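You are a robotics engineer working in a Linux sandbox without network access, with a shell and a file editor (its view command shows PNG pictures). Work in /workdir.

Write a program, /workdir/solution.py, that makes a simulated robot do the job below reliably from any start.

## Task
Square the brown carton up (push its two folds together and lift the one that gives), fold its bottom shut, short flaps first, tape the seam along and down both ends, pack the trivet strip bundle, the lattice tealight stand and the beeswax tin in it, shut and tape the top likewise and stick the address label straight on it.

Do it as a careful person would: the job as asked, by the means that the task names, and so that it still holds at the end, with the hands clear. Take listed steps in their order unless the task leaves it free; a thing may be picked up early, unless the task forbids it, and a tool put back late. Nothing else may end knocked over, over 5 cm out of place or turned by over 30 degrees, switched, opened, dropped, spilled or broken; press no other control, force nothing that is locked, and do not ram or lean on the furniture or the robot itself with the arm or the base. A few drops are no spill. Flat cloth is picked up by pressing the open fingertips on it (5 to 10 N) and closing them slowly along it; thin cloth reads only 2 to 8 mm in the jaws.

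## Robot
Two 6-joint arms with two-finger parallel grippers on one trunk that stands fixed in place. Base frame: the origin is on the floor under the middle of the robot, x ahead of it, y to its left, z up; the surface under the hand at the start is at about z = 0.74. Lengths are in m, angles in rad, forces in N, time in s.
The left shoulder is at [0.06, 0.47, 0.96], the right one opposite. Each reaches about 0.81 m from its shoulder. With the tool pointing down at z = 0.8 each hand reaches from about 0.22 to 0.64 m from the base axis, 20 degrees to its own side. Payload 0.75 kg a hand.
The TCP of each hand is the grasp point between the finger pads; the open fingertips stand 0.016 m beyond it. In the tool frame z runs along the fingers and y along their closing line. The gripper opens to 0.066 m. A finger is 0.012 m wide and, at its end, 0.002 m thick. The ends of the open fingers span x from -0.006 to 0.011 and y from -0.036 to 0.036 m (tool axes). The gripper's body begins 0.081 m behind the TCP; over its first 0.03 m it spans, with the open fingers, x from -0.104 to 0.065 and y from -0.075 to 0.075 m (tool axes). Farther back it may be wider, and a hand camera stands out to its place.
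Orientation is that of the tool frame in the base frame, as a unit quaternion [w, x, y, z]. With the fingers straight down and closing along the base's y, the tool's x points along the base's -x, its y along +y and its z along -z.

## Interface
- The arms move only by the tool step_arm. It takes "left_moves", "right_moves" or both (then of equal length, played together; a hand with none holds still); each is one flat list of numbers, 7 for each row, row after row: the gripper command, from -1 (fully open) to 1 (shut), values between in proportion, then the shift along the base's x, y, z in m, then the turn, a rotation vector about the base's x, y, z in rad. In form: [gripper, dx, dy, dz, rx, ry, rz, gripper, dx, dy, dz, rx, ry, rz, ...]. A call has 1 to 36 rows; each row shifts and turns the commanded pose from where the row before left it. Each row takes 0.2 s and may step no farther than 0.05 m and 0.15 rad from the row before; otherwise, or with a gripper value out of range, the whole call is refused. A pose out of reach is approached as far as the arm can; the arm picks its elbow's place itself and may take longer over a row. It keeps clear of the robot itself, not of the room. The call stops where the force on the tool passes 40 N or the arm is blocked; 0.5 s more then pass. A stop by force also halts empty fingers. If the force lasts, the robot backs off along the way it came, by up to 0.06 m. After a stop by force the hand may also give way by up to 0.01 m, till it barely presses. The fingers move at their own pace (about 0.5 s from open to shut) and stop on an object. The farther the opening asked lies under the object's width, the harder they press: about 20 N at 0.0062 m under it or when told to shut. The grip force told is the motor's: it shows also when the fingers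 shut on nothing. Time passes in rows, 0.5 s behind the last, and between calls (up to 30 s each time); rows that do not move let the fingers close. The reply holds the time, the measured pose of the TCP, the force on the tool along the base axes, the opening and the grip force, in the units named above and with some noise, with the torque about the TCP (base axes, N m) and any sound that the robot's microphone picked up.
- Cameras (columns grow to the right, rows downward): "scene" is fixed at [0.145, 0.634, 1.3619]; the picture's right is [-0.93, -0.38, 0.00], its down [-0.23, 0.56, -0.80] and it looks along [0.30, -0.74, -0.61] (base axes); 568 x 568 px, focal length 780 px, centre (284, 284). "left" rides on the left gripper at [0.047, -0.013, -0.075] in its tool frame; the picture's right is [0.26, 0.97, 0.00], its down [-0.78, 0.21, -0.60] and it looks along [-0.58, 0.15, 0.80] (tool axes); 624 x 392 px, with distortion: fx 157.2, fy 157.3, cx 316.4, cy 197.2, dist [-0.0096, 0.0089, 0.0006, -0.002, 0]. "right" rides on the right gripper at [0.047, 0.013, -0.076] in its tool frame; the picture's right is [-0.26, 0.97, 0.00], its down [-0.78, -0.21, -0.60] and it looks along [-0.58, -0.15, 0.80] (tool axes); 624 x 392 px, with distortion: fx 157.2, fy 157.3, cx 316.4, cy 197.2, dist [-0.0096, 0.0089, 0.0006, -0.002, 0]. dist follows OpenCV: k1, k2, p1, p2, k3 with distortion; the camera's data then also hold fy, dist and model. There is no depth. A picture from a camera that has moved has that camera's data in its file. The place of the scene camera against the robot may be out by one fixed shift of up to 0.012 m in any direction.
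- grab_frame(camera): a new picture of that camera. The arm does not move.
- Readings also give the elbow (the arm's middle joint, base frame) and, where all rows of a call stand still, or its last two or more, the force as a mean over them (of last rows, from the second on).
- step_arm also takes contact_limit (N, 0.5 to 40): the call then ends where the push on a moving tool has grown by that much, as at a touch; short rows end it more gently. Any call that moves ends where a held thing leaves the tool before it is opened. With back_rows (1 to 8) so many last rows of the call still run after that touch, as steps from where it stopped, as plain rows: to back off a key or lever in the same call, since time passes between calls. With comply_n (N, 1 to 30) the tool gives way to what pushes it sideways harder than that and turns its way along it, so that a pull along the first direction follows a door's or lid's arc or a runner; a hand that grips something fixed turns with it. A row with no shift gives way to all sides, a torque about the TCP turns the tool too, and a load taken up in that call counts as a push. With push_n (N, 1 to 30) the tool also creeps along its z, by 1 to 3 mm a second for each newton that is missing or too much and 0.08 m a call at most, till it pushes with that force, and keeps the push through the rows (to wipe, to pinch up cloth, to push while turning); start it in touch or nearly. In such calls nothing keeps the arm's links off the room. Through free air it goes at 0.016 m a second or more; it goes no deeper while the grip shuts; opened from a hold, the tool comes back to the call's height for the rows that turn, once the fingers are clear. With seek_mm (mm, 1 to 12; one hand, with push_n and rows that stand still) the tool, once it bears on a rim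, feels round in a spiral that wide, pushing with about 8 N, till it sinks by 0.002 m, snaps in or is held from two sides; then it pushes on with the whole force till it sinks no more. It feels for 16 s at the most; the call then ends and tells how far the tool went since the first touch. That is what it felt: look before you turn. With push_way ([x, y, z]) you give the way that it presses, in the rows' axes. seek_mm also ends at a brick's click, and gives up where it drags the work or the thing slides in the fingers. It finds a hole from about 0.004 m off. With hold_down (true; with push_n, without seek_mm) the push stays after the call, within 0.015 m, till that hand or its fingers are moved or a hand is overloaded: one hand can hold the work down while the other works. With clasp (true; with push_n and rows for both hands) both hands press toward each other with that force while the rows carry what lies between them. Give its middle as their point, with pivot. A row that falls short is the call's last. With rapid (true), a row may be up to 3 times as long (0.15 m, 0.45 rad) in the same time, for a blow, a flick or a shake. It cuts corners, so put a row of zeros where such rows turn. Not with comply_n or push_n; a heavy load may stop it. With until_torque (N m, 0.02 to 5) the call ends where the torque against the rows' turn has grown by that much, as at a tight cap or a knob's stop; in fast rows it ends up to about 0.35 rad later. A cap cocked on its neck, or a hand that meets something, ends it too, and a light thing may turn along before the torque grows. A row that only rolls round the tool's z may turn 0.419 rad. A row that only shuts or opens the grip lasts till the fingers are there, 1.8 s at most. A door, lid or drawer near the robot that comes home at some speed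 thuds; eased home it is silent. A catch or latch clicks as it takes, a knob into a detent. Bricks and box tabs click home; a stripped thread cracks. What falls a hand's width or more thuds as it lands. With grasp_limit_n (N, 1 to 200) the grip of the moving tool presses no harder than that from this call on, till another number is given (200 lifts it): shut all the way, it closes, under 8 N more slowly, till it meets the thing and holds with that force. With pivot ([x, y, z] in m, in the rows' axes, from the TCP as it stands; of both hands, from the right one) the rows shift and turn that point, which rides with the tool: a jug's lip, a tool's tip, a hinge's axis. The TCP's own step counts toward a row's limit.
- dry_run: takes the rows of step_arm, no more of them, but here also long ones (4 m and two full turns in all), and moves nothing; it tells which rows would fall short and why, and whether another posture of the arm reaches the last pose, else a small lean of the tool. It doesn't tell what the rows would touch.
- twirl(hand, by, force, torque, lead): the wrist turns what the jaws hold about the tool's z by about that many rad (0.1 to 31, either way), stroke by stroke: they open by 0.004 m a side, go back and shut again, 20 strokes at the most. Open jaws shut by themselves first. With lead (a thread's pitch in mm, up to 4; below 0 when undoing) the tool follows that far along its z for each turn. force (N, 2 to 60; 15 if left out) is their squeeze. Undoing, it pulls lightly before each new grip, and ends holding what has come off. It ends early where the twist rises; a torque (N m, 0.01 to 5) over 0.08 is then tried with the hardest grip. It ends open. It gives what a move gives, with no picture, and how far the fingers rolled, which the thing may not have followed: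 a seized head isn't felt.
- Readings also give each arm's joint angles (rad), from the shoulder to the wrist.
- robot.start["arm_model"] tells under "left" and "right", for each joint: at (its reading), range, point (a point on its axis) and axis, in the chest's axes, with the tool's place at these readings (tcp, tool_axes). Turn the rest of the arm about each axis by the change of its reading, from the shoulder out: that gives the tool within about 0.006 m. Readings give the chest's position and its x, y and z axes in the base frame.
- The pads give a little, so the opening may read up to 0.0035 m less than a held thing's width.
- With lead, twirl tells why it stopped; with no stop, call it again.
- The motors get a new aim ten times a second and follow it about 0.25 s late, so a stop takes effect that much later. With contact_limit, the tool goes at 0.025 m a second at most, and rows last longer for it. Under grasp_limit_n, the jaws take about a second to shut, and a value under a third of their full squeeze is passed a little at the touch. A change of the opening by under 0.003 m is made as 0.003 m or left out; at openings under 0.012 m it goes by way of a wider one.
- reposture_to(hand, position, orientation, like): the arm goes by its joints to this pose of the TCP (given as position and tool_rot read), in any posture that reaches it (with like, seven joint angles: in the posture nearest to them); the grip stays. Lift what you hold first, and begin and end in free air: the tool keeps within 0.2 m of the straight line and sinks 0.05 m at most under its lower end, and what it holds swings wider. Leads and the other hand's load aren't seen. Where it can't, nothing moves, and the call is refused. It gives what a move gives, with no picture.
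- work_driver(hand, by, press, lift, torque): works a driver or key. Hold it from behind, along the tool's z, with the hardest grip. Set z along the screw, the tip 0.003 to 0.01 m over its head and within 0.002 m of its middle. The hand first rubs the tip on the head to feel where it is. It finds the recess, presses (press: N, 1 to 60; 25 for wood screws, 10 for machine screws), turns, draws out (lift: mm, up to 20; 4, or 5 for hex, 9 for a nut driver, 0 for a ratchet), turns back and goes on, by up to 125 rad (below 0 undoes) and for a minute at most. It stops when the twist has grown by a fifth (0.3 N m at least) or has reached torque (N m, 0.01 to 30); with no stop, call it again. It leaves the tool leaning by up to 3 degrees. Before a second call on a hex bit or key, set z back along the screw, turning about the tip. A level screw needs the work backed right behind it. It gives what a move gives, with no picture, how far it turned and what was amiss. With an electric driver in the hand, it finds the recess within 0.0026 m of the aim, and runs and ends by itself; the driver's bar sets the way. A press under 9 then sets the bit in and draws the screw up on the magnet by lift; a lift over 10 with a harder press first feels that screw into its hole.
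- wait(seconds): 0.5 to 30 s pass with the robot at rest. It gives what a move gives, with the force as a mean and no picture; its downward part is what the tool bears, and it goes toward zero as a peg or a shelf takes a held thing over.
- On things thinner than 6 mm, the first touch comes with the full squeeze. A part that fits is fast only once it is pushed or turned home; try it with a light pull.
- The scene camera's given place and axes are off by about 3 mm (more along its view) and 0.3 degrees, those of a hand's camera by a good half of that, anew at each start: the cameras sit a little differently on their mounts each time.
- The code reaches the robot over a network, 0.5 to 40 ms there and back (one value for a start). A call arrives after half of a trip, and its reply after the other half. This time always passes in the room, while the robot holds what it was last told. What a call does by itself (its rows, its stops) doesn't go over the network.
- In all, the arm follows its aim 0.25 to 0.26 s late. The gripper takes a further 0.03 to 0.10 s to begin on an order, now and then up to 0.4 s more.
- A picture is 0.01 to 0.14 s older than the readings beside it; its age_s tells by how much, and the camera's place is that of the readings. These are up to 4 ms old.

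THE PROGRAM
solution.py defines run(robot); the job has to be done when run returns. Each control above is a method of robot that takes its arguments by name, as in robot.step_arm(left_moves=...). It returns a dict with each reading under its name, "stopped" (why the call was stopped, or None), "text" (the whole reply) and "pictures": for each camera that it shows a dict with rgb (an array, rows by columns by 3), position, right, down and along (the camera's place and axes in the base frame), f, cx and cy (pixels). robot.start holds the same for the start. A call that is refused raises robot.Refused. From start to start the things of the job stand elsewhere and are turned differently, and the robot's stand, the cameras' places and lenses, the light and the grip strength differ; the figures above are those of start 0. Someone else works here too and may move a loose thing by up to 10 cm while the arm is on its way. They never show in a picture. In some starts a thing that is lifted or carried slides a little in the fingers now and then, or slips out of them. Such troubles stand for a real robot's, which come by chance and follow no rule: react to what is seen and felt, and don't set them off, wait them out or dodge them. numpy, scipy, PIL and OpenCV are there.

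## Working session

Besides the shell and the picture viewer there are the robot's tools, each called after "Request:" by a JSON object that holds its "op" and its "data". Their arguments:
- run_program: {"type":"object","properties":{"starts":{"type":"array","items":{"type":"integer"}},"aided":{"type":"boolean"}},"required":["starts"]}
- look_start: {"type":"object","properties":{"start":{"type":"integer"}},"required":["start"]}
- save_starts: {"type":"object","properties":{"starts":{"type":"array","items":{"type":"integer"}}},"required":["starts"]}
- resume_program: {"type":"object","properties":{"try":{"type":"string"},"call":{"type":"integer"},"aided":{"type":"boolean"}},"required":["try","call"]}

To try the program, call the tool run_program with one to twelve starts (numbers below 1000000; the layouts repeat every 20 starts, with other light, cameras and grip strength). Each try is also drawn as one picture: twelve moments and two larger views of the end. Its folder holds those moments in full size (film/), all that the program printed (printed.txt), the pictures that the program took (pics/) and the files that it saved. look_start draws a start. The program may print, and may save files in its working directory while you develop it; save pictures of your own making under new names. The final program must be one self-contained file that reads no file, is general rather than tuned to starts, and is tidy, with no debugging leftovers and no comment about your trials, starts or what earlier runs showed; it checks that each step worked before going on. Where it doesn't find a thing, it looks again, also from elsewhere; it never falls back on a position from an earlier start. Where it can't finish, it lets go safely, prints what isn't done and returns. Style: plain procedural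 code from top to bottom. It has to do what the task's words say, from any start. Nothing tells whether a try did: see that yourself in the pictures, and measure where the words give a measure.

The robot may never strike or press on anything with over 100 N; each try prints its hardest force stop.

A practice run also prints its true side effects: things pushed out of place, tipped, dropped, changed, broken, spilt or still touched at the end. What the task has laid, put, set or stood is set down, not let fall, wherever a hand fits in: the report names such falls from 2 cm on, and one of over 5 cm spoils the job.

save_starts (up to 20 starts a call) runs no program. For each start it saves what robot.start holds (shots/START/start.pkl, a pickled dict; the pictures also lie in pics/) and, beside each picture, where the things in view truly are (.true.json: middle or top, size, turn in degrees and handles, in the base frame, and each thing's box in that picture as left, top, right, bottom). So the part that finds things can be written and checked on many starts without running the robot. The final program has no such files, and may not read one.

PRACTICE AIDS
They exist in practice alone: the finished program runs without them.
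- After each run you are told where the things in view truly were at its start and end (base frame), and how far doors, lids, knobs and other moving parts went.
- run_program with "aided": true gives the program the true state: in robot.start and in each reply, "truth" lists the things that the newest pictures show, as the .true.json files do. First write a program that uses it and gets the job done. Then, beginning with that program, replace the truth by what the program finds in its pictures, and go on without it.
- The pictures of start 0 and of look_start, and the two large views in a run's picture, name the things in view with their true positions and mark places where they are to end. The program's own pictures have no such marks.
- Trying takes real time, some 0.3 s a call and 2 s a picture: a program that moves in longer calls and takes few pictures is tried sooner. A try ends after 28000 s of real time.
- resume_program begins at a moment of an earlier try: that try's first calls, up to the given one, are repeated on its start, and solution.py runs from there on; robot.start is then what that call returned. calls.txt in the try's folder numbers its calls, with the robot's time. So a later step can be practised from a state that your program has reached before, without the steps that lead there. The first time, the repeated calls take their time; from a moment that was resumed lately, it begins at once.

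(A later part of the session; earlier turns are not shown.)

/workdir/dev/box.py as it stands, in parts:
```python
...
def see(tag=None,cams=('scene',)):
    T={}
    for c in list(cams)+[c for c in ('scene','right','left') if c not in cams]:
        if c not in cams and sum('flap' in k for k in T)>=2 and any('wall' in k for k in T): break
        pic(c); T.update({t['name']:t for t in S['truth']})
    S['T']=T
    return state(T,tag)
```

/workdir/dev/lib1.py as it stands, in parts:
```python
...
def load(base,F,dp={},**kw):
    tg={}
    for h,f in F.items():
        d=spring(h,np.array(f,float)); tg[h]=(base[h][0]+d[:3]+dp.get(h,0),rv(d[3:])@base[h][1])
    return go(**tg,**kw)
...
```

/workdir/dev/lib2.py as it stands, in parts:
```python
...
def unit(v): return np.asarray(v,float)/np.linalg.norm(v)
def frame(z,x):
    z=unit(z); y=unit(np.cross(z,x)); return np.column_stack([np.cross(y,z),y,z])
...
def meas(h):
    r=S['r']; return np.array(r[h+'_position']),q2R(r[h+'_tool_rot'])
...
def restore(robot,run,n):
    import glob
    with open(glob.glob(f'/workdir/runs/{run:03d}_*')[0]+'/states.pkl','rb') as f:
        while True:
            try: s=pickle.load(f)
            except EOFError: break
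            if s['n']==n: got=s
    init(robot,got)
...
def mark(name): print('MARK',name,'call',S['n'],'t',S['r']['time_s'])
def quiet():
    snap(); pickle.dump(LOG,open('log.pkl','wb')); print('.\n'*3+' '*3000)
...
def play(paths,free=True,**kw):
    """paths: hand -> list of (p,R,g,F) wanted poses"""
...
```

```bash
cd /workdir && cat dev/lib2.py && cat dev/box.py && cat dev/st.py && cat solution.py
```

```text
import numpy as np, cv2, pickle, os
from scipy.spatial.transform import Rotation as Rot
np.set_printoptions(precision=4, suppress=True, linewidth=170)
HANDS=('left','right')
def q2R(q): return Rot.from_quat([q[1],q[2],q[3],q[0]]).as_matrix()
def R2q(R):
    x,y,z,w=Rot.from_matrix(R).as_quat(); return [float(w),float(x),float(y),float(z)]
def rv(v): return cv2.Rodrigues(np.asarray(v,float))[0]
def lg(R): return Rot.from_matrix(R).as_rotvec()
def Rx(a): return rv([np.radians(a),0,0])
def Ry(a): return rv([0,np.radians(a),0])
def Rz(a): return rv([0,0,np.radians(a)])
def V(*a): return np.array(a,float)
def unit(v): return np.asarray(v,float)/np.linalg.norm(v)
def frame(z,x):
    z=unit(z); y=unit(np.cross(z,x)); return np.column_stack([np.cross(y,z),y,z])
DOWN=np.diag([-1.,1.,-1.])
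SH={'left':V(.06,.47,.96),'right':V(.06,-.47,.96)}
SG={'left':V(-1,1,1,-1,1,-1),'right':V(1,1,1,1,1,1)}
LO=V(-3.054,-1.815,0.035,-3.054,-1.8326,-3.054); HI=V(3.054,1.2217,3.1066,3.054,2.199,3.054)
def chain(h,q):
    R=np.eye(3); p=SH[h].copy(); P=[];A=[]
    for a,ax,off in zip(q,(2,1,1,2,1,2),((0,0,0),(.0595,0,.3),(0,0,.2),(0,0,.1),(0,0,.1),(0,0,.1))):
        P.append(p);A.append(R[:,ax]); R=R@rv(np.eye(3)[ax]*a); p=p+R@off
    return p,R,np.array(P),np.array(A)
def fk(h,q): return chain(h,q)[:2]
def jac(h,q):
    p,R,P,A=chain(h,q); return np.vstack([np.cross(A,p-P).T,A.T])
def ik(h,p,R,near):
    w=p-0.2*R[:,2]-SH[h]; q1=np.arctan2(w[1],w[0]); r=np.hypot(w[0],w[1]); d=np.hypot(r,w[2])
    l1=np.hypot(.0595,.3); b=np.arctan2(.0595,.3); c=(d*d-l1*l1-.09)/(.6*l1)
    if abs(c)>1: return None
    e=np.arccos(c); q2=np.arctan2(r,w[2])-np.arctan2(.3*np.sin(e),l1+.3*np.cos(e))-b; q3=e+b
    M=(rv([0,0,q1])@rv([0,q2+q3,0])).T@R
    best=None
    for s in (1,-1):
        q=V(q1,q2,q3,np.arctan2(s*M[1,2],s*M[0,2]),s*np.arccos(np.clip(M[2,2],-1,1)),np.arctan2(s*M[2,1],-s*M[2,0]))
        q=near+(q-near+np.pi)%(2*np.pi)-np.pi
        if best is None or np.abs(q-near).sum()<np.abs(best-near).sum(): best=q
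    return best
X,Y,Z=np.eye(3); O=np.zeros(3)
KP=V(80,160,160,50,80,20); FR=V(.006,.0095,.008,.004,.003,.005)
S={}; LOG=[]; RB=[None]
def joints(h): return np.array(S['r'][h+'_joint angles'])[[0,1,3,4,5,6]]*SG[h]
def meas(h):
    r=S['r']; return np.array(r[h+'_position']),q2R(r[h+'_tool_rot'])
def mq(h):
    q=joints(h); p,R=meas(h); pf,Rf=fk(h,q); J=jac(h,q)[:3]
    return q+J.T@np.linalg.solve(J@J.T+1e-3*np.eye(3),p-pf)
def init(robot,state=None):
    RB[0]=robot
    if state: S.update(state); return
    r=robot.start; S['r']={k:v for k,v in r.items() if k not in('pictures','truth')}; S['n']=0
    for h in HANDS:
        p,R=meas(h); S[h]={'p':p,'R':R,'g':-1.0,'F':O,'q':joints(h),'cmd':(p,R),'s':np.zeros(6),'bias':V(0,-.016,-.008,0,0,0)}
def snap():
    with open('states.pkl','ab') as f: pickle.dump(S,f)
def restore(robot,run,n):
    import glob
    with open(glob.glob(f'/workdir/runs/{run:03d}_*')[0]+'/states.pkl','rb') as f:
        while True:
            try: s=pickle.load(f)
            except EOFError: break
            if s['n']==n: got=s
    init(robot,got)
def call(name,**kw):
    snap(); S['n']+=1
    r=getattr(RB[0],name)(**kw)
    if 'left_position' in r: S['r']={k:v for k,v in r.items() if k not in('pictures','truth')}
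    return r
def mark(name): print('MARK',name,'call',S['n'],'t',S['r']['time_s'])
def quiet():
    snap(); pickle.dump(LOG,open('log.pkl','wb')); print('.\n'*3+' '*3000)
def pic(cam='scene'):
    r=call('grab_frame',camera=cam); S['truth']=r.get('truth'); return r['pictures'][cam]
def tip(p,R): return np.array(p)-0.016*R[:,2]
def blend(a,b,t): return a[0]+t*(b[0]-a[0]),rv(t*lg(b[1]@a[1].T))@a[1]
def send(seq,**kw):
    """seq: hand -> list of (p,R,g) commanded poses"""
    rows={h:[] for h in seq}; last={h:S[h]['cmd'] for h in seq}
    for i in range(len(next(iter(seq.values())))):
        n=int(max(max(np.linalg.norm(v[i][0]-last[h][0])/0.049,np.linalg.norm(lg(v[i][1]@last[h][1].T))/0.148) for h,v in seq.items()))+1
        for h,v in seq.items():
            rows[h]+=[(*blend(last[h],v[i],(k+1)/n),v[i][2]) for k in range(n)]; last[h]=v[i]
    for i in range(0,len(next(iter(rows.values()))),36):
        args={}
        for h,v in rows.items():
            w=[S[h]['cmd']]+v[i:i+36]; S[h]['cmd']=w[-1][:2]
            args[h+'_moves']=[float(x) for a,b in zip(w,w[1:]) for x in (b[2],*(b[0]-a[0]),*lg(b[1]@a[1].T))]
        r=call('step_arm',**args,**kw)
        for l in r['text'].split('\n'):
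            if 'out of reach' in l: print('   SHORT',S['n'],l[:12],l[55:200])
        if r['stopped']:
            print('   STOP',S['n'],r['stopped'][:90],'|',r['text'][-60:])
            for h in seq:
                p,R=meas(h); S[h].update(p=p,R=R,q=joints(h),cmd=(p,R),F=O,s=np.zeros(6))
            break
    return r
def play(paths,free=True,**kw):
    """paths: hand -> list of (p,R,g,F) wanted poses"""
    n=max(len(v) for v in paths.values()); seq={}; q0={h:mq(h) for h in paths}
    for h,v in paths.items():
        a=S[h]; seq[h]=[]
        for p,R,g,F in list(v)+[v[-1]]*(n-len(v)):
            q=ik(h,p,R,a['q'])
            if q is None: raise ValueError(f'{h} out of reach {p} {R[:,2]}')
            if q[4]*a['q'][4]<0 or (q<LO).any() or (q>HI).any(): print('   LIMIT',h,p.round(3),q.round(2))
            a['s']=np.clip(a['s']+(q-a['q'])/0.002,-1,1); a.update(p=p,R=R,g=g,F=F,q=q)
            a['qc']=q+a['bias']+FR*a['s']+jac(h,q)[:3].T@F/KP
            seq[h].append((*fk(h,a['qc']),g))
    r=send(seq,**kw)
    for h in paths:
        a=S[h]; q=mq(h); LOG.append((h,a['q'],q,q0[h],a['s'],a['bias'],a['F'],free))
        if free and not r['stopped'] and not a['F'].any():
            a['bias']=a['bias']+0.5*np.clip(a['q']-q,-.02,.02)*(np.abs(q-q0[h])>0.004)
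    return r
def go(left=None,right=None,step=0.04,turn=0.13,still=0,**kw):
    d={}; n=1
    for h,t in zip(HANDS,(left,right)):
        if t is None: continue
        a=S[h]; t=list(t)+[None]*4
        d[h]=(a['p'] if t[0] is None else np.array(t[0],float),a['R'] if t[1] is None else t[1],a['g'] if t[2] is None else t[2],O if t[3] is None else np.array(t[3],float))
        n=max(n,int(np.ceil(np.linalg.norm(d[h][0]-a['p'])/step)),int(np.ceil(np.linalg.norm(lg(d[h][1]@a['R'].T))/turn)),int(np.ceil(np.linalg.norm(d[h][3]-a['F'])/5)))
    ts=[min(i/n,1) for i in range(1,n+1+still)]
    return play({h:[(*blend((S[h]['p'],S[h]['R']),e,t),e[2],S[h]['F']+t*(e[3]-S[h]['F'])) for t in ts] for h,e in d.items()},**kw)
def settle(*hs,tol=0.001,n=3,mask=(1,1,1)):
    for i in range(n):
        seq={}
        for h in hs:
            a=S[h]; e=(a['p']-meas(h)[0])*mask
            if np.abs(e).max()<tol: continue
            J=jac(h,a['q'])[:3,:3]; d=np.r_[J.T@np.linalg.solve(J@J.T+1e-3*np.eye(3),e),0,0,0]; on=np.abs(d)>0.001
            s=np.where(on,np.sign(d),a['s']); a['qc']=a['qc']+on*d+0.85*FR*(s-a['s']); a['bias']=a['bias']+on*d-0.15*FR*(s-a['s']); a['s']=s
            seq[h]=[(*fk(h,a['qc']),a['g'])]
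        if not seq: break
        send(seq)
def rep(h,p,R,like=None):
    a=S[h]; q=ik(h,np.array(p),R,a['q'] if like is None else np.array(like,float)); w=q*SG[h]
    r=call('reposture_to',hand=h,position=[float(x) for x in p],orientation=R2q(R),like=[float(x) for x in (*w[:2],0,*w[2:])])
    a.update(p=np.array(p,float),R=R,cmd=(np.array(p,float),R),s=np.sign(q-a['q']),q=q,qc=q,F=O); return r
def sh(*hs,tag=''):
    for h in hs or HANDS:
        r=S['r']; p,R=meas(h)
        print('  ',tag,h[0],p.round(3),'e',((p-S[h]['p'])*1000).round(0),np.degrees(lg(R@S[h]['R'].T)).round(0),'F',np.round(r[h+'_force']),'gap',r[h+'_finger_gap'],'q',joints(h).round(1))
def lookat(h,target,campos,up):
    d=unit(np.array(target)-campos); R=frame(d,up)@Ry(8); return np.array(campos)-R@V(0.047,-0.013 if h=='left' else 0.013,-0.075),R
def gun(T):
    g=T.get('red tape gun')
    if not g: return print('   no gun')
    p,R=meas('right'); print('   gun',g['centre'],g['yaw'],g['tilt'],'h',g['handles'][0],'in tool: h',(R.T@(np.array(g['handles'][0])-p)).round(3),'c',(R.T@(np.array(g['centre'])-p)).round(3))
from lib2 import *
LEN,WID,TH,FLAP=0.21,0.14,0.0035,0.0705
WALLS=('front','right','back','left'); HALF={'front':.0505,'back':.0505,'left':.047,'right':.047}
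X,Y,Z=np.eye(3)
def corners(th):
    w=WID*V(np.cos(np.radians(th)),-np.sin(np.radians(th)),0); l=LEN*X
    return np.array([-l-w,l-w,l+w,-l+w])/2
def parts(th,ang):
    c=corners(th); o={}
    for i,n in enumerate(WALLS):
        a,b=c[i],c[(i+1)%4]; d=unit(b-a); out=np.cross(Z,d); m=(a+b)/2+out*TH/2
        o[n+' wall']={'centre':m}
        if i: o[n+' wall']['pivot']=a
        for e,s in (('top',1),('bottom',-1)):
            k=f'{n} {e} flap'; f=np.radians(ang.get(k,0)); p=m+s*HALF[n]*Z; dr=s*Z*np.cos(f)-out*np.sin(f)
            o[k]={'pivot':p,'centre':p+dr*FLAP/2,'axis':np.cross(s*Z,-out)}
    return o
def state(T,tag=None):
    ang={k[13:]:t['now'] for k,t in T.items() if 'now' in t}
    th=[ang[k] if k!='back wall' else 180-ang[k] for k in ang if 'wall' in k]; th=np.mean(th) if th else S.get('th',90); S['th']=th
    M=parts(th,ang); a=[];b=[]
    for k,m in M.items():
        t=T.get('brown carton '+k if k!='front wall' else 'brown carton')
        if not t: continue
        for f in ('centre','pivot'):
            if f in m and f in t: a.append(m[f]); b.append(t[f])
        if 'axis' in m: a.append(m['pivot']+0.05*m['axis']); b.append(np.array(t['pivot'])+0.05*np.array(t['axis']))
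    a,b=np.array(a),np.array(b); R=Rot.align_vectors(b-b.mean(0),a-a.mean(0))[0].as_matrix(); p=b.mean(0)-R@a.mean(0)
    err=np.abs(a@R.T+p-b).max()
    if tag is not None: print(tag,'n=%d t=%.0f'%(S['n'],S['r']['time_s']),p.round(3),'yaw %.0f'%np.degrees(np.arctan2(R[1,0],R[0,0])),'Z',R[:,2].round(2),'th %.0f'%th,' '.join('%s=%d'%(k[0]+k.split()[1][0],v) for k,v in sorted(ang.items()) if 'flap' in k and abs(v)>=1.5),'ERR %.3f'%err if err>0.003 else '')
    return p,R,th,ang
def see(tag=None,cams=('scene',)):
    T={}
    for c in list(cams)+[c for c in ('scene','right','left') if c not in cams]:
        if c not in cams and sum('flap' in k for k in T)>=2 and any('wall' in k for k in T): break
        pic(c); T.update({t['name']:t for t in S['truth']})
    S['T']=T
    return state(T,tag)
from box import *
def begin():
    rep('left',V(0.3,0.15,1.0),DOWN); rep('right',V(0.33,-0.35,1.0),DOWN)
def square():
    p,R,th,_=see('flat'); c=corners(th)@R.T+p; A,C=c[0]*[1,1,0],c[2]*[1,1,0]; u=unit(C-A); v=np.cross(Z,u)
    def tool(t): return rv(np.radians(t)*v)@frame(-Z,-v)
    RL,RR=tool(-38),tool(38)
    go(left=(tip(A-0.02*u+0.82*Z,RL),RL,1),right=(tip(C+0.025*u+0.82*Z,RR),RR,1)); sh()
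    go(left=(tip(A-0.01*u+0.752*Z,RL),),right=(tip(C+0.015*u+0.752*Z,RR),),step=0.02); sh()
    go(left=(tip(A-0.01*u+0.732*Z,RL),),right=(tip(C+0.015*u+0.732*Z,RR),),step=0.005,free=False); sh()
    zl,zr=meas('left')[0][2],meas('right')[0][2]
    pl=S['left']['p'].copy(); pl[2]=zl; pr=S['right']['p'].copy(); pr[2]=zr+0.0065
    go(left=(pl+0.002*Z,),right=(pr,)); sh()
    pl=pl+0.006*u; pr=pr-0.014*u
    go(left=(pl,),right=(pr,),step=0.005); sh(); settle('left','right',tol=0.0007,mask=(.3,.3,1)); sh(); print(zl,zr,meas('left')[0][2]-zl,meas('right')[0][2]-zr)
    pr=pr-0.008*u
    go(left=(pl,None,None,2*u),right=(pr,None,None,-2*u),step=0.003); print(meas('left')[0][2]-zl,meas('right')[0][2]-zr)
    go(left=(pl,None,None,10*u),right=(pr,None,None,-10*u)); print(meas('left')[0][2]-zl,meas('right')[0][2]-zr)
    for F in (12,17,22):
        go(left=(pl,None,None,F*u),right=(pr+0.012*Z,None,None,-F*u),step=0.004,still=2); sh(tag=F)
        th=see('lift')[2]
        if th>4: break
    mark('cracked')
    pl,_=meas('left'); pr,_=meas('right'); a0=np.radians(th)
    def arc(a): a=np.radians(a); return pr+0.14*((np.cos(a)-np.cos(a0))*u+(np.sin(a)-np.sin(a0))*Z)
    for a,F in ((12,10),(20,7),(35,5),(50,4),(65,3),(80,3)):
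        if a<=th: continue
        w=unit(arc(a)-pl)
        go(left=(pl,RL,None,F*w-4*Z),right=(arc(a),RR,None,-F*w),step=0.008); sh()
        see(a)
    mark('eighty')
    go(right=(arc(88),RR,None,-1*u-3*Z),step=0.008); see(88)
    go(left=(pl-0.03*u+0.03*Z,)); go(left=(pl-0.12*u+0.2*Z,)); see('away')
    for a in (100,115,125,135):
        go(right=(arc(a),RR,None,-1*u-3*Z),step=0.008); sh('right'); see(a)
    for a in (120,105,90,75):
        go(right=(arc(a)+0.015*Z,),step=0.012,free=False)
    go(right=(S['right']['p']+0.05*u+0.05*Z,),step=0.02); see('rel')
    mark('square')
import sys; sys.path.insert(0,'/workdir/dev')
from st import *
def run(robot):
    init(robot); begin()
    square()
    quiet()
```

```bash
cd /workdir && ls runs/022_start2 runs/022_start2/film && cat runs/022_start2/printed.txt | cut -c1-200 | head -80; python3 -c "
import json
d=json.load(open('shots/2/pics/000_scene.true.json')) 
print(type(d))
for t in (d if isinstance(d,list) else d.get('things',d)): print(t)
" | cut -c1-420
```

```text
runs/022_start2:
calls.txt
film
film.png
log.pkl
pics
printed.txt
solution.py
states.pkl

runs/022_start2/film:
00_0s.png
01_8s.png
02_13s.png
03_14s.png
04_17s.png
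05_20s.png
06_22s.png
07_25s.png
08_28s.png
09_31s.png
10_36s.png
11_38s.png
flat n=3 t=2 [ 0.367 -0.182  0.746] yaw -93 Z [ 1.   -0.06  0.  ] th 2  
    l [0.377 0.026 0.831] e [-2.  3. -2.] [ 1. -0. -0.] F [-5.  5.  2.] gap 0.0 q [-0.8  0.6  1.6 -0.9  0.6 -0.1]
    r [ 0.354 -0.394  0.835] e [-0. -2.  2.] [-1. -0.  0.] F [1. 1. 2.] gap 0.0 q [-0.2  0.2  2.3  0.9  0.9 -0.8]
    l [0.38  0.012 0.763] e [ 2. -1. -1.] [ 0. -0.  0.] F [-5.  5.  4.] gap 0.0 q [-0.8  0.8  1.6 -1.   0.6  0.1]
    r [ 0.355 -0.382  0.764] e [ 1. -0. -1.] [-0. -0. -0.] F [-4. -2.  4.] gap 0.0 q [-0.1  0.5  2.3  1.1  0.8 -1.1]
    l [0.378 0.009 0.749] e [ 0. -3.  4.] [-1.  0. -0.] F [-5.  8.  8.] gap 0.0 q [-0.8  0.8  1.6 -1.1  0.5  0.2]
    r [ 0.356 -0.382  0.75 ] e [ 2. -0.  5.] [ 1. -1.  0.] F [-11.  -5.  25.] gap 0.0 q [-0.1  0.5  2.3  1.2  0.7 -1.1]
    l [0.376 0.012 0.749] e [-2. -1. -2.] [-0.  0. -0.] F [ 6. -5. -5.] gap 0.0 q [-0.8  0.8  1.6 -1.1  0.5  0.2]
    r [ 0.354 -0.381  0.756] e [-0.  0. -0.] [ 0. -0. -0.] F [ 3. -1. -6.] gap 0.0 q [-0.1  0.5  2.3  1.1  0.7 -1.1]
    l [0.378 0.007 0.75 ] e [-0.  0.  1.] [ 0.  0. -0.] F [-4.  5.  3.] gap 0.0 q [-0.8  0.8  1.5 -1.   0.6  0.1]
    r [ 0.354 -0.367  0.756] e [-2.  0.  0.] [-0.  0.  0.] F [-0. -1. -3.] gap 0.0 q [-0.1  0.5  2.3  1.2  0.7 -1.1]
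    l [0.378 0.006 0.749] e [-0. -0.  0.] [ 0.  0. -0.] F [-5.  6.  4.] gap 0.0 q [-0.8  0.8  1.5 -1.   0.5  0.1]
    r [ 0.354 -0.367  0.757] e [-2.  0.  0.] [ 0.  0. -0.] F [-1. -1. -3.] gap 0.0 q [-0.1  0.5  2.3  1.2  0.7 -1.1]
0.7488 0.75 0.00029999999999996696 0.00660000000000005
0.00029999999999996696 0.006000000000000005
0.00019999999999997797 0.00649999999999995
   12 l [0.379 0.005 0.75 ] e [ 1. -2.  1.] [-0.  0. -0.] F [-2. 17.  2.] gap 0.0 q [-0.8  0.8  1.5 -1.   0.6  0.1]
   12 r [ 0.358 -0.362  0.768] e [ 2. -2. -1.] [-0. -0. -0.] F [  3. -14.  -6.] gap 0.0 q [-0.   0.4  2.3  1.2  0.7 -1. ]
lift n=13 t=13 [ 0.368 -0.18   0.752] yaw -94 Z [ 1.   -0.07  0.  ] th 7  
MARK cracked call 13 t 13.3
    l [0.379 0.004 0.749] e [-0. -1. -1.] [ 0.  0. -0.] F [-5. 18.  8.] gap 0.0 q [-0.8  0.8  1.5 -1.   0.6  0.1]
    r [ 0.359 -0.361  0.781] e [ 1. -2. -0.] [0. 0. 0.] F [ -1. -10.  -4.] gap 0.0 q [-0.   0.4  2.3  1.1  0.8 -0.9]
12 n=15 t=14 [ 0.368 -0.18   0.758] yaw -94 Z [ 1.   -0.07  0.  ] th 12  
    l [0.379 0.004 0.749] e [-0. -1. -1.] [ 0.  1. -0.] F [-2. 12.  7.] gap 0.0 q [-0.8  0.8  1.5 -1.   0.6  0.1]
    r [ 0.362 -0.36   0.8  ] e [ 4. -5. -0.] [-0. -0. -1.] F [  4. -11.  -5.] gap 0.0 q [-0.   0.3  2.3  1.1  0.8 -0.9]
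20 n=17 t=16 [ 0.37  -0.179  0.768] yaw -93 Z [ 1.   -0.06  0.  ] th 12  
    l [0.379 0.004 0.749] e [-0. -1. -1.] [ 0.  0. -0.] F [-4. 11.  6.] gap 0.0 q [-0.8  0.8  1.5 -1.   0.6  0.1]
    r [ 0.362 -0.34   0.832] e [ 3. -2.  0.] [ 0. -0. -0.] F [-2. -8. -3.] gap 0.0 q [ 0.   0.2  2.3  1.   0.8 -0.7]
35 n=19 t=17 [ 0.369 -0.168  0.784] yaw -94 Z [ 1.   -0.06 -0.  ] th 36  
    l [0.379 0.004 0.749] e [ 0. -1. -1.] [ 0.  1. -0.] F [-4. 10.  7.] gap 0.0 q [-0.8  0.8  1.5 -1.   0.6  0.1]
    r [ 0.362 -0.314  0.86 ] e [ 1. -1.  1.] [ 0. -0. -0.] F [-0. -6. -2.] gap 0.0 q [ 0.1  0.2  2.3  1.   0.8 -0.6]
50 n=21 t=19 [ 0.369 -0.156  0.799] yaw -94 Z [ 1.   -0.07  0.  ] th 51  
    l [0.379 0.004 0.749] e [ 0. -1. -1.] [ 0.  0. -0.] F [-2.  8.  8.] gap 0.0 q [-0.8  0.8  1.5 -1.   0.6  0.1]
    r [ 0.364 -0.282  0.88 ] e [ 1. -0.  1.] [ 0. -0. -0.] F [-1. -5. -2.] gap 0.0 q [ 0.2  0.1  2.3  0.9  0.8 -0.4]
65 n=23 t=20 [ 0.37  -0.14   0.809] yaw -94 Z [ 1.   -0.07 -0.  ] th 67  
    l [0.379 0.004 0.749] e [ 0. -1. -1.] [ 0.  0. -0.] F [-3. 10.  8.] gap 0.0 q [-0.8  0.8  1.5 -1.   0.6  0.1]
    r [ 0.362 -0.247  0.89 ] e [-3.  0.  1.] [ 0. -0.  0.] F [-6. -5.  2.] gap 0.0 q [ 0.3  0.1  2.2  0.9  0.8 -0.3]
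80 n=25 t=22 [ 0.369 -0.122  0.814] yaw -95 Z [ 1.   -0.09 -0.  ] th 82  
MARK eighty call 25 t 21.8
88 n=27 t=23 [ 0.37  -0.114  0.815] yaw -95 Z [ 1.   -0.09 -0.  ] th 89  
away n=30 t=25 [ 0.37  -0.113  0.814] yaw -95 Z [ 1.   -0.09  0.  ] th 90  
    r [ 0.367 -0.198  0.89 ] e [-1.  1. -0.] [0. 0. 0.] F [-4. -5.  5.] gap 0.0 q [ 0.5  0.2  2.1  0.9  0.7 -0.2]
100 n=32 t=27 [ 0.371 -0.098  0.812] yaw -95 Z [ 1.   -0.09 -0.  ] th 102  
    r [ 0.368 -0.163  0.878] e [-2.  1. -1.] [0. 0. 0.] F [-4. -4.  5.] gap 0.0 q [ 0.5  0.2  2.1  1.   0.7 -0.1]
115 n=34 t=28 [ 0.373 -0.081  0.806] yaw -95 Z [ 1.   -0.09 -0.  ] th 117  
    r [ 0.369 -0.141  0.865] e [-2.  2. -1.] [0. 1. 0.] F [-5. -2.  5.] gap 0.0 q [ 0.6  0.3  2.   1.   0.6 -0.1]
125 n=36 t=30 [ 0.374 -0.07   0.799] yaw -95 Z [ 1.   -0.09  0.  ] th 127  
    r [ 0.373 -0.125  0.852] e [ 1. -1.  2.] [ 0. -0. -0.] F [-4. -7. 10.] gap 0.0 q [ 0.6  0.4  2.   1.   0.6 -0.1]
135 n=38 t=31 [ 0.375 -0.061  0.793] yaw -96 Z [ 0.99 -0.11  0.  ] th 135 lt=2 
rel n=44 t=38 [ 0.37  -0.114  0.813] yaw -96 Z [ 0.99 -0.11  0.  ] th 79  
MARK square call 44 t 37.6
.
.
.
                                                                                                                                                                                                        
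<class 'dict'>
{'name': 'brown carton', 'centre': [0.371, -0.112, 0.742], 'size': [0.21, 0.101, 0.004], 'yaw': -94.0, 'tilt': 0, 'foot_top_z': [0.74, 0.743], 'box': [279, 334, 377, 387]}
{'name': 'trivet strip bundle', 'centre': [0.488, 0.189, 0.749], 'size': [0.14, 0.042, 0.019], 'yaw': 120.0, 'tilt': 0, 'foot_top_z': [0.74, 0.759]}
{'name': 'brown carton inside', 'top': [0.326, -0.11, 0.813], 'size': [0.198, 0.128], 'yaw': -94.0}
{'name': 'lattice tealight stand', 'centre': [0.52, 0.034, 0.76], 'size': [0.052, 0.052, 0.04], 'yaw': -112.0, 'tilt': 0, 'foot_top_z': [0.74, 0.78], 'box': [214, 320, 237, 356]}
{'name': 'beeswax tin', 'centre': [0.327, 0.083, 0.75], 'size': [0.05, 0.05, 0.02], 'yaw': 36.0, 'tilt': 0, 'foot_top_z': [0.74, 0.76], 'box': [273, 403, 305, 437]}
{'name': 'address label', 'centre': [0.62, 0.187, 0.815], 'size': [0.076, 0.114, 0.0], 'yaw': -103.0, 'tilt': 0, 'foot_top_z': [0.814, 0.816], 'box': [74, 306, 147, 375]}
{'name': 'brown carton left bottom flap', 'centre': [0.291, -0.072, 0.748], 'handles': [[0.262, -0.093, 0.749]], 'moves': 'turns', 'axis': [-0.06, -1.0, 0.03], 'pivot': [0.326, -0.074, 0.748], 'now': 0.0, 'shut_open': [90.0, 0.0], 'box': [323, 334, 406, 409]}
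{'name': 'brown carton front bottom flap', 'centre': [0.285, -0.107, 0.742], 'handles': [[0.259, -0.071, 0.742]], 'moves': 'turns', 'axis': [0.06, 1.0, 0.0], 'pivot': [0.32, -0.109, 0.742], 'now': 0.0, 'shut_open': [90.0, 0.0], 'box': [325, 334, 430, 412]}
{'name': 'brown carton left wall', 'centre': [0.373, -0.077, 0.748], 'moves': 'turns', 'axis': [-1.0, 0.06, 0.0], 'pivot': [0.369, -0.147, 0.749], 'now': 2.0, 'shut_open': [90.0, 0.0], 'box': [281, 304, 374, 384]}
{'name': 'brown carton back bottom flap', 'centre': [0.276, -0.247, 0.751], 'handles': [[0.247, -0.279, 0.751]], 'moves': 'turns', 'axis': [-0.06, -1.0, 0.0], 'pivot': [0.312, -0.249, 0.751], 'now': 0.0, 'shut_open': [90.0, 0.0], 'box': [377, 272, 473, 357]}
{'name': 'brown carton back wall', 'centre': [0.362, -0.252, 0.751], 'moves': 'turns', 'axis': [-1.0, 0.06, 0.0], 'pivot': [0.356, -0.357, 0.749], 'now': 178.0, 'shut_open': [90.0, 0.0], 'box': [332, 246, 442, 335]}
{'name': 'brown carton left top flap', 'centre': [0.455, -0.082, 0.748], 'handles': [[0.482, -0.084, 0.748]], 'moves': 'turns', 'axis': [0.06, 1.0, -0.03], 'pivot': [0.42, -0.08, 0.748], 'now': 0.0, 'shut_open': [90.0, 0.0], 'box': [256, 285, 332, 350]}
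{'name': 'brown carton front top flap', 'centre': [0.457, -0.118, 0.742], 'handles': [[0.484, -0.119, 0.742]], 'moves': 'turns', 'axis': [-0.06, -1.0, 0.0], 'pivot': [0.421, -0.115, 0.742], 'now': 0.0, 'shut_open': [90.0, 0.0], 'box': [255, 285, 332, 350]}
{'name': 'label feeder', 'centre': [0.645, 0.181, 0.777], 'size': [0.12, 0.118, 0.075], 'yaw': -103.0, 'tilt': 0, 'foot_top_z': [0.74, 0.815], 'box': [56, 292, 156, 391]}
{'name': 'brown carton back top flap', 'centre': [0.448, -0.257, 0.751], 'handles': [[0.476, -0.259, 0.751]], 'moves': 'turns', 'axis': [0.06, 1.0, 0.0], 'pivot': [0.413, -0.255, 0.751], 'now': 0.0, 'shut_open': [90.0, 0.0], 'box': [305, 231, 398, 302]}
{'name': 'leaflet', 'centre': [0.694, -0.167, 0.873], 'size': [0.42, 0.193, 0.265], 'yaw': -91.0, 'tilt': 0, 'foot_top_z': [0.74, 1.005], 'box': [103, 72, 331, 297]}
```

View /workdir/runs/022_start2/film.png

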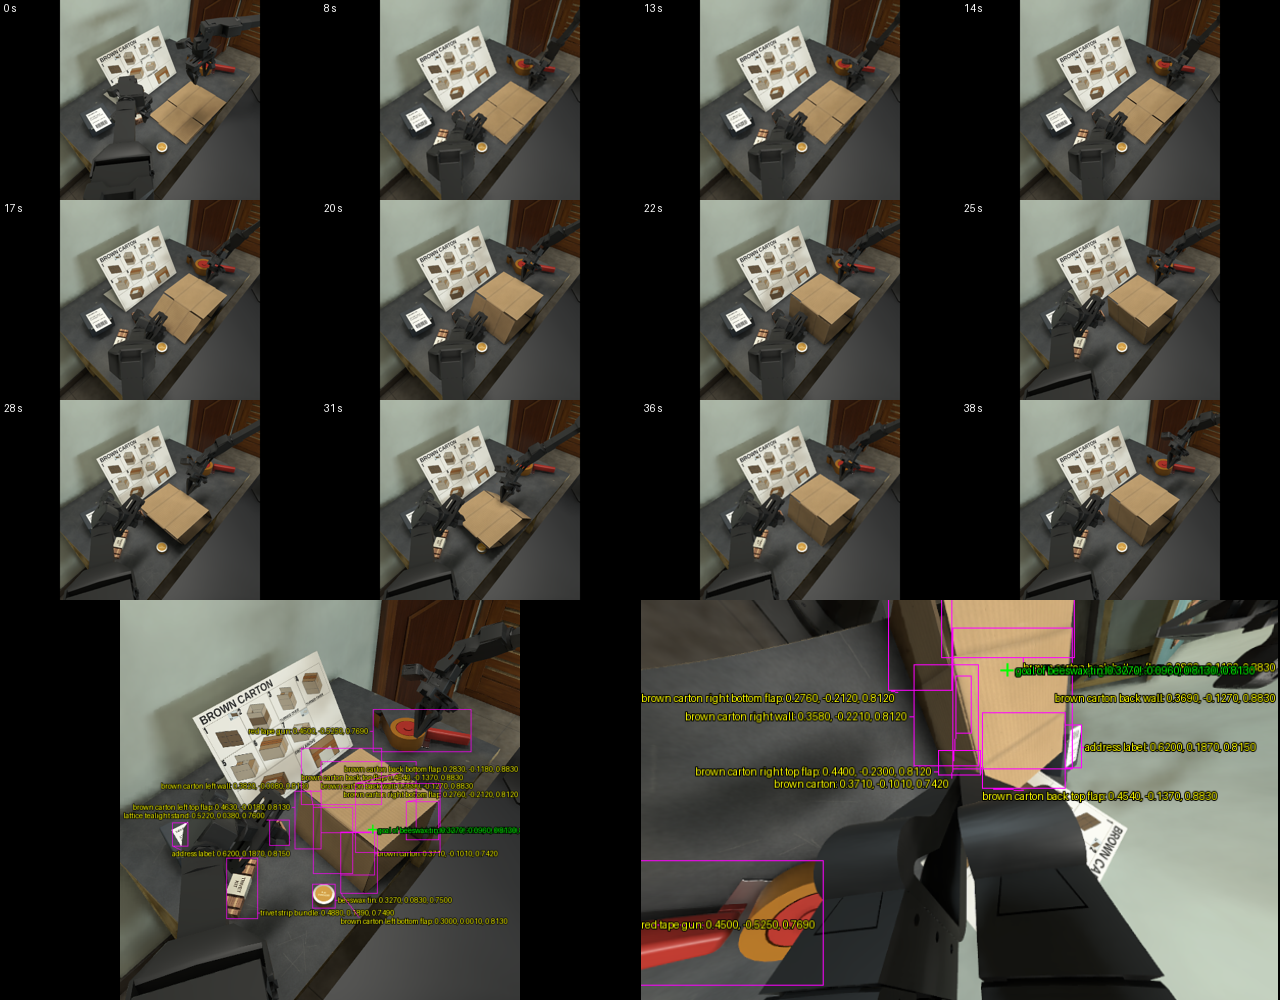

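View /workdir/start0/pics/000_scene.png

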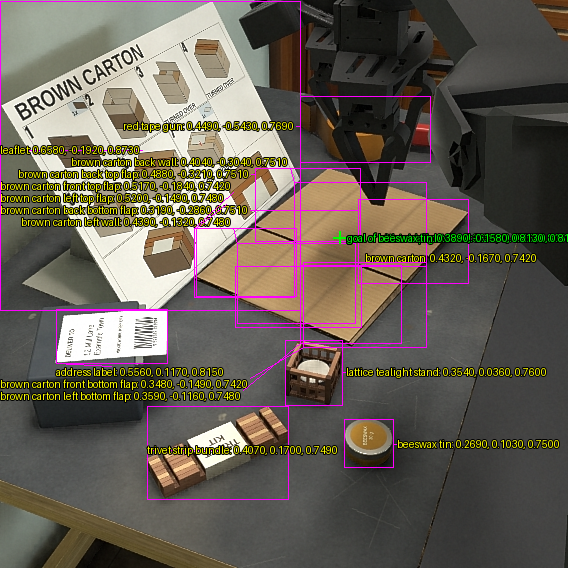

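```bash
cd /workdir && cat >> dev/st.py <<'EOF'
def grip(w): return 1-2*w/0.066
def onwall(c,n,w,al):
    """open fingertips at c on a wall with inward normal n, the tool leaning toward w by al deg, camera on the side away from w"""
    a=np.radians(al); R=frame(np.cos(a)*n-np.sin(a)*w,-np.sin(a)*n-np.cos(a)*w)
    return c-R@V(np.clip(0.0025-al*0.001,-0.006,0.011),0,0.016),R
def quarter(to,zc,psi0=-45,al=(40,30),sense=1,F=9,cams=('scene',)):
    p,R,th,_=see('before',cams); u=unit(R[:,0]*[1,1,0]); u=u*np.sign(u[1]); N={'left':-u,'right':u}; half={h:0.1085 for h in HANDS}
    def pose(h,c,u,psi,al,back=0):
        n=-u if h=='left' else u
        return onwall(c-n*(half[h]+back),n,rv(np.radians(psi)*u)@Z,al)
    g=grip(0.05)
    go(*[(pose(h,p+0.12*Z,u,psi0,al[0],0.04)+(g,)) for h in HANDS]); sh()
    go(*[pose(h,p,u,psi0,al[0],0.03) for h in HANDS]); sh()
    go(*[pose(h,p,u,psi0,al[0],0.0)+(None,F*N[h]) for h in HANDS],step=0.008); sh(); see('clasped',cams)
    for h in HANDS: half[h]-=(meas(h)[0]-S[h]['p'])@N[h]
    print(half)
    def at(c,u,psi,al,F=F,back=0,**kw): return go(*[pose(h,c,u,psi,al,back)+(None,F*u*(-1 if h=='left' else 1)) for h in HANDS],**kw)
    up=V(p[0],p[1],0.9); at(up,u,psi0,al[0],step=0.02); sh(); see('up',cams)
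    paths={h:[] for h in HANDS}; end=V(to[0],to[1],0.9)
    for t in np.linspace(0,1,16)[1:]:
        ut=unit(u+t*(Y-u))
        for h in HANDS: paths[h].append(pose(h,up+t*(end-up),ut,psi0+sense*90*t,al[0]+t*(al[1]-al[0]))+(g,F*ut*(-1 if h=='left' else 1)))
    play(paths); sh(); see('turned',cams)
    psi=psi0+sense*90; c=V(to[0],to[1],zc)
    at(c,Y,psi,al[1],step=0.01); sh(); see('down',cams)
    at(c,Y,psi,al[1],F=0,back=0.03,step=0.01,free=False); see('free',cams)
    mark('stood')
EOF
cat > solution.py <<'EOF'
import sys; sys.path.insert(0,'/workdir/dev')
from st import *
def run(robot):
    restore(robot,22,44)
    quarter((0.33,-0.13),0.86)
    quiet()
EOF
cat dev/p
```

```text
#!/bin/bash
# print the last run's printed.txt
d=$(ls -d /workdir/runs/* | tail -1); echo $d; grep -v '^[ .]*$' $d/printed.txt | cut -c1-${1:-200}
```

Request:
{"op": "resume_program", "data": {"try": "022_start2", "call": 44, "aided": true}}

```text
start 2: the program ran to its end; ended at 52 s after 13 calls; force stops 0; side effects: none; picture: runs/023_start2/film.png
truly, at the start (base frame, m): brown carton middle [0.371, -0.112, 0.742], turned -94.0 degrees; trivet strip bundle middle [0.488, 0.189, 0.749], turned 120.0 degrees; brown carton inside top [0.326, -0.11, 0.813], turned -94.0 degrees; lattice tealight stand middle [0.52, 0.034, 0.76], turned -112.0 degrees; beeswax tin middle [0.327, 0.083, 0.75], turned 36.0 degrees; address label middle [0.62, 0.187, 0.815], turned -103.0 degrees; brown carton left bottom flap middle [0.291, -0.072, 0.748], turned to 0.0 degrees (shut 90.0, open 0.0); brown carton front bottom flap middle [0.285, -0.107, 0.742], turned to 0.0 degrees (shut 90.0, open 0.0); brown carton left wall middle [0.373, -0.077, 0.748], turned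 to 2.0 degrees (shut 90.0, open 0.0); brown carton back bottom flap middle [0.276, -0.247, 0.751], turned to 0.0 degrees (shut 90.0, open 0.0); brown carton back wall middle [0.362, -0.252, 0.751], turned to 178.0 degrees (shut 90.0, open 0.0); brown carton left top flap middle [0.455, -0.082, 0.748], turned to 0.0 degrees (shut 90.0, open 0.0); brown carton front top flap middle [0.457, -0.118, 0.742], turned to 0.0 degrees (shut 90.0, open 0.0); label feeder middle [0.645, 0.181, 0.777], turned -103.0 degrees; brown carton back top flap middle [0.448, -0.257, 0.751], turned to 0.0 degrees (shut 90.0, open 0.0); leaflet middle [0.694, -0.167, 0.873], turned -91.0 degrees
truly, at the end (base frame, m): brown carton middle [0.371, -0.101, 0.742], turned -96.0 degrees; trivet strip bundle middle [0.488, 0.189, 0.749], turned 120.0 degrees; brown carton inside top [0.327, -0.096, 0.813], turned -96.0 degrees; lattice tealight stand middle [0.522, 0.038, 0.76], turned -114.0 degrees; beeswax tin middle [0.327, 0.083, 0.75], turned 36.0 degrees; address label middle [0.62, 0.187, 0.815], turned -103.0 degrees; brown carton left bottom flap middle [0.3, 0.001, 0.813], turned to 0.0 degrees (shut 90.0, open 0.0); brown carton left wall middle [0.382, -0.008, 0.813], turned to 79.1 degrees (shut 90.0, open 0.0); brown carton back bottom flap middle [0.283, -0.118, 0.883], turned to 0.0 degrees (shut 90.0, open 0.0); brown carton back wall middle [0.369, -0.127, 0.883], turned to 100.9 degrees (shut 90.0, open 0.0); brown carton left top flap middle [0.463, -0.018, 0.813], turned to 1.3 degrees (shut 90.0, open 0.0); brown carton right wall middle [0.358, -0.221, 0.812], turned to 79.1 degrees (shut 90.0, open 0.0); brown carton right bottom flap middle [0.276, -0.212, 0.812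], turned to 0.0 degrees (shut 90.0, open 0.0); brown carton right top flap middle [0.44, -0.23, 0.812], turned to 0.0 degrees (shut 90.0, open 0.0); brown carton back top flap middle [0.454, -0.137, 0.883], turned to 0.0 degrees (shut 90.0, open 0.0); brown carton front bottom flap middle [0.286, -0.092, 0.742], turned to 0.0 degrees (shut 90.0, open 0.0)
truly, parts that move: brown carton left bottom flap turns from 90 (shut) to 0 (open) degrees: 0 at the start, 0 to 0 on the way, 0 at the end; brown carton front bottom flap turns from 90 (shut) to 0 (open) degrees: 0 at the start, 0 to 0 on the way, 0 at the end; brown carton left wall turns from 90 (shut) to 0 (open) degrees: 2 at the start, 2 to 135 on the way, 79.1 at the end; brown carton back bottom flap turns from 90 (shut) to 0 (open) degrees: 0 at the start, 0 to 0 on the way, 0 at the end; brown carton back wall turns from 90 (shut) to 0 (open) degrees: 178 at the start, 45 to 178 on the way, 100.9 at the end; brown carton left top flap turns from 90 (shut) to 0 (open) degrees: 0 at the start, 0 to 2.2 on the way, 1.3 at the end; brown carton front top flap turns from 90 (shut) to 0 (open) degrees: 0 at the start, 0 to 0.1 on the way, 0.1 at the end; brown carton back top flap turns from 90 (shut) to 0 (open) degrees: 0 at the start, 0 to 0 on the way, 0 at the end
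```

```bash
cd /workdir && dev/p
```

```text
/workdir/runs/023_start2
before n=45 t=38 [ 0.37  -0.114  0.813] yaw -96 Z [ 0.99 -0.11  0.  ] th 79  
   LIMIT left [0.384 0.054 0.937] [-0.8   0.26  2.04 -2.18  0.34  3.17]
   LIMIT left [0.384 0.05  0.937] [-0.8   0.28  2.04 -2.24  0.39  3.36]
   LIMIT right [ 0.349 -0.279  0.937] [ 0.28 -0.21  2.65  1.99  0.59 -3.21]
   LIMIT right [ 0.348 -0.278  0.937] [ 0.27 -0.18  2.67  2.05  0.66 -3.41]
   SHORT 46 right hand o an: row 16 (row 16: joint 6 at its end (1 is at the shoulder); short by 0.003 m and 0.07 rad)
    l [0.382 0.057 0.939] e [-2.  7.  2.] [-1.  9.  6.] F [-1. -0.  2.] gap 0.0496 q [-0.8  0.2  2.  -2.1  0.3  3.1]
    r [ 0.35  -0.282  0.942] e [ 2. -4.  5.] [ 2.  9. -6.] F [1. 2. 4.] gap 0.0496 q [ 0.3 -0.2  2.6  1.9  0.6 -3.1]
   LIMIT left [0.384 0.047 0.907] [-0.81  0.36  2.05 -2.4   0.45  3.52]
   LIMIT left [0.383 0.045 0.877] [-0.81  0.44  2.05 -2.51  0.51  3.64]
   LIMIT left [0.383 0.042 0.847] [-0.82  0.53  2.04 -2.59  0.58  3.73]
   LIMIT left [0.383 0.04  0.817] [-0.82  0.62  2.02 -2.65  0.64  3.8 ]
   LIMIT right [ 0.348 -0.275  0.907] [ 0.28 -0.04  2.69  2.23  0.74 -3.63]
   LIMIT right [ 0.349 -0.273  0.877] [ 0.29  0.11  2.7   2.36  0.85 -3.8 ]
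   LIMIT right [ 0.349 -0.27   0.847] [ 0.31  0.27  2.69  2.46  0.96 -3.93]
   LIMIT right [ 0.349 -0.268  0.817] [ 0.32  0.43  2.67  2.52  1.07 -4.03]
   SHORT 47 left hand ou n: row 1 (row 1: joint 6 at its end (1 is at the shoulder); short by 0.022 m and 0.017 rad)
   SHORT 47 right hand o an: row 1 (row 1: joint 6 at its end (1 is at the shoulder); short by 0.033 m and 0.0 rad)
    l [0.382 0.057 0.929] e [ -1.  17. 113.] [-0. 10.  6.] F [-2.  3.  4.] gap 0.0496 q [-0.8  0.3  2.  -2.1  0.3  3.1]
    r [ 0.35  -0.283  0.94 ] e [  1. -15. 124.] [ 2.  9. -6.] F [ 1. -0.  3.] gap 0.0496 q [ 0.3 -0.2  2.6  1.9  0.6 -3.1]
   LIMIT left [0.382 0.032 0.817] [-0.84  0.62  2.   -2.66  0.62  3.8 ]
   LIMIT left [0.381 0.025 0.817] [-0.85  0.63  1.98 -2.67  0.61  3.8 ]
   LIMIT left [0.38  0.017 0.817] [-0.87  0.64  1.96 -2.69  0.59  3.8 ]
   LIMIT left [0.38  0.01  0.817] [-0.88  0.65  1.94 -2.7   0.58  3.81]
   LIMIT right [ 0.35  -0.26   0.817] [ 0.35  0.43  2.66  2.55  1.06 -4.03]
   LIMIT right [ 0.351 -0.253  0.817] [ 0.39  0.44  2.65  2.59  1.05 -4.02]
   LIMIT right [ 0.352 -0.245  0.817] [ 0.42  0.44  2.63  2.62  1.04 -4.02]
   LIMIT right [ 0.352 -0.238  0.817] [ 0.45  0.44  2.62  2.65  1.03 -4.01]
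   SHORT 48 right hand o an: row 3 (row 3: joint 6 at its end (1 is at the shoulder); short by 0.011 m and 0.017 rad)
    l [0.368 0.025 0.929] e [-12.  15. 113.] [0. 9. 3.] F [-3.  5.  1.] gap 0.0496 q [-0.9  0.3  2.  -2.1  0.3  3. ]
    r [ 0.348 -0.267  0.939] e [ -5. -29. 122.] [ 3. 10. -6.] F [-5. -3.  0.] gap 0.0496 q [ 0.4 -0.2  2.6  2.   0.5 -3.1]
clasped n=49 t=43 [ 0.37  -0.114  0.813] yaw -96 Z [ 0.99 -0.11  0.  ] th 79  
{'left': np.float64(0.12202888195705082), 'right': np.float64(0.13809702950542474)}
   LIMIT left [0.38  0.013 0.834] [-0.88  0.6   1.96 -2.67  0.55  3.77]
   LIMIT left [0.38  0.015 0.852] [-0.87  0.55  1.97 -2.63  0.51  3.73]
   LIMIT left [0.38  0.018 0.869] [-0.87  0.5   1.98 -2.58  0.48  3.68]
   LIMIT left [0.381 0.021 0.887] [-0.86  0.45  1.99 -2.52  0.45  3.62]
   LIMIT left [0.381 0.023 0.904] [-0.85  0.4   1.99 -2.45  0.41  3.55]
   LIMIT right [ 0.352 -0.244  0.834] [ 0.43  0.35  2.64  2.6   0.97 -3.97]
   LIMIT right [ 0.351 -0.25   0.852] [ 0.4   0.26  2.66  2.54  0.91 -3.92]
   LIMIT right [ 0.35  -0.255  0.869] [ 0.37  0.16  2.67  2.47  0.85 -3.85]
   LIMIT right [ 0.35  -0.261  0.887] [ 0.35  0.07  2.68  2.39  0.79 -3.76]
   LIMIT right [ 0.349 -0.267  0.904] [ 0.32 -0.02  2.68  2.29  0.74 -3.66]
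    l [0.364 0.038 1.007] e [-17.  15. 103.] [ 1. 10.  3.] F [-0. -0. -5.] gap 0.0496 q [-0.9  0.1  1.9 -1.2  0.3  2.1]
    r [ 0.341 -0.298  1.024] e [ -8. -30. 120.] [ 3. 11. -5.] F [-1.  2. -5.] gap 0.0496 q [ 0.2 -0.5  2.5  1.2  0.7 -2.3]
up n=51 t=45 [ 0.37  -0.114  0.813] yaw -96 Z [ 0.99 -0.11  0.  ] th 79  
   LIMIT left [0.378 0.022 0.904] [-0.84  0.39  1.96 -2.22  0.39  3.24]
   LIMIT right [ 0.348 -0.268  0.904] [ 0.28 -0.03  2.65  2.08  0.71 -3.42]
   LIMIT right [ 0.347 -0.27   0.904] [ 0.25 -0.03  2.61  1.89  0.72 -3.19]
    l [0.326 0.026 1.017] e [ -6.  17. 115.] [ 2. 10. -3.] F [ 0. -0.  3.] gap 0.0496 q [-0.7  0.4  1.6 -1.3  1.3  0.9]
    r [ 0.327 -0.314  1.026] e [ -5. -29. 124.] [-4. 13.  2.] F [-6.  0. -0.] gap 0.0496 q [-0.   0.2  2.   1.   1.8 -1.2]
turned n=53 t=49 [ 0.37  -0.114  0.813] yaw -96 Z [ 0.99 -0.11  0.  ] th 79  
    l [0.327 0.026 0.978] e [ -5.  17. 116.] [ 2. 10. -3.] F [ 1. -1.  4.] gap 0.0496 q [-0.7  0.5  1.6 -1.4  1.3  1. ]
    r [ 0.333 -0.312  0.989] e [  1. -27. 127.] [-3. 12.  1.] F [ 2. -0.  3.] gap 0.0496 q [-0.   0.2  2.   1.   1.7 -1.3]
down n=55 t=50 [ 0.37  -0.114  0.813] yaw -96 Z [ 0.99 -0.11  0.  ] th 79  
free n=57 t=52 [ 0.37  -0.114  0.813] yaw -96 Z [ 0.99 -0.11  0.  ] th 79  
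MARK stood call 57 t 51.7
```

```bash
cd /workdir && cat > /tmp/a.py <<'EOF'
import sys; sys.path.insert(0,'/workdir/dev')
from st import *
def pose(h,c,psi,al,cam):
    n=-Y if h=='left' else Y; w=Ry(psi)@Z; a=np.radians(al)
    R=frame(np.cos(a)*n-np.sin(a)*w,cam*(np.sin(a)*n+np.cos(a)*w)); return c-n*0.1085-0.016*R[:,2],R
for h in HANDS:
  for c in (V(.33,-.13,.815),V(.33,-.13,.9)):
    print(h,c)
    for name,f in (('cos',lambda s:35*np.cos(np.radians(s))),('zero',lambda s:0)):
        q=V(0,0.3,2,0,1,0); out=[]
        for psi in range(-180,181,15):
            p,R=pose(h,c,psi,f(psi),-1); q=ik(h,p,R,q)
            if q[4]<0: q=V(*q[:3],q[3]+np.pi,-q[4],q[5]+np.pi)
            w=(q+np.pi)%(2*np.pi)-np.pi
            if psi%45==0: out.append('%d:(%.1f %.1f %.1f)'%(psi,*w[3:]))
        print('  ',name,' '.join(out))
EOF
python3 /tmp/a.py
```

```text
left [ 0.33  -0.13   0.815]
   cos -180:(-1.8 0.6 -0.9) -135:(-1.7 1.1 -1.5) -90:(-2.3 1.3 -1.8) -45:(-2.8 0.9 -2.5) 0:(-1.8 0.6 2.3) 45:(-1.7 1.1 1.6) 90:(-2.3 1.3 1.3) 135:(-2.8 0.9 0.7) 180:(-1.8 0.6 -0.9)
   zero -180:(-2.3 1.3 -0.3) -135:(-2.3 1.3 -1.1) -90:(-2.3 1.3 -1.8) -45:(-2.3 1.3 -2.6) 0:(-2.3 1.3 2.9) 45:(-2.3 1.3 2.1) 90:(-2.3 1.3 1.3) 135:(-2.3 1.3 0.5) 180:(-2.3 1.3 -0.3)
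left [ 0.33 -0.13  0.9 ]
   cos -180:(-1.4 0.6 -1.3) -135:(-1.6 1.1 -1.7) -90:(-2.3 1.2 -2.0) -45:(-2.7 0.7 -2.6) 0:(-1.4 0.6 1.9) 45:(-1.6 1.1 1.4) 90:(-2.3 1.2 1.2) 135:(-2.7 0.7 0.6) 180:(-1.4 0.6 -1.3)
   zero -180:(-2.3 1.2 -0.4) -135:(-2.3 1.2 -1.2) -90:(-2.3 1.2 -2.0) -45:(-2.3 1.2 -2.7) 0:(-2.3 1.2 2.7) 45:(-2.3 1.2 2.0) 90:(-2.3 1.2 1.2) 135:(-2.3 1.2 0.4) 180:(-2.3 1.2 -0.4)
right [ 0.33  -0.13   0.815]
   cos -180:(1.5 0.9 0.5) -135:(1.3 1.4 1.2) -90:(1.6 1.6 1.6) -45:(2.1 1.3 2.3) 0:(1.5 0.9 -2.7) 45:(1.3 1.4 -2.0) 90:(1.6 1.6 -1.5) 135:(2.1 1.3 -0.8) 180:(1.5 0.9 0.5)
   zero -180:(1.6 1.6 0.0) -135:(1.6 1.6 0.8) -90:(1.6 1.6 1.6) -45:(1.6 1.6 2.4) 0:(1.6 1.6 -3.1) 45:(1.6 1.6 -2.3) 90:(1.6 1.6 -1.5) 135:(1.6 1.6 -0.8) 180:(1.6 1.6 0.0)
right [ 0.33 -0.13  0.9 ]
   cos -180:(1.3 1.0 0.8) -135:(1.2 1.4 1.4) -90:(1.6 1.6 1.8) -45:(1.9 1.1 2.6) 0:(1.3 1.0 -2.3) 45:(1.2 1.4 -1.7) 90:(1.6 1.6 -1.3) 135:(1.9 1.1 -0.5) 180:(1.3 1.0 0.8)
   zero -180:(1.6 1.6 0.2) -135:(1.6 1.6 1.0) -90:(1.6 1.6 1.8) -45:(1.6 1.6 2.6) 0:(1.6 1.6 -2.9) 45:(1.6 1.6 -2.1) 90:(1.6 1.6 -1.3) 135:(1.6 1.6 -0.5) 180:(1.6 1.6 0.2)
```

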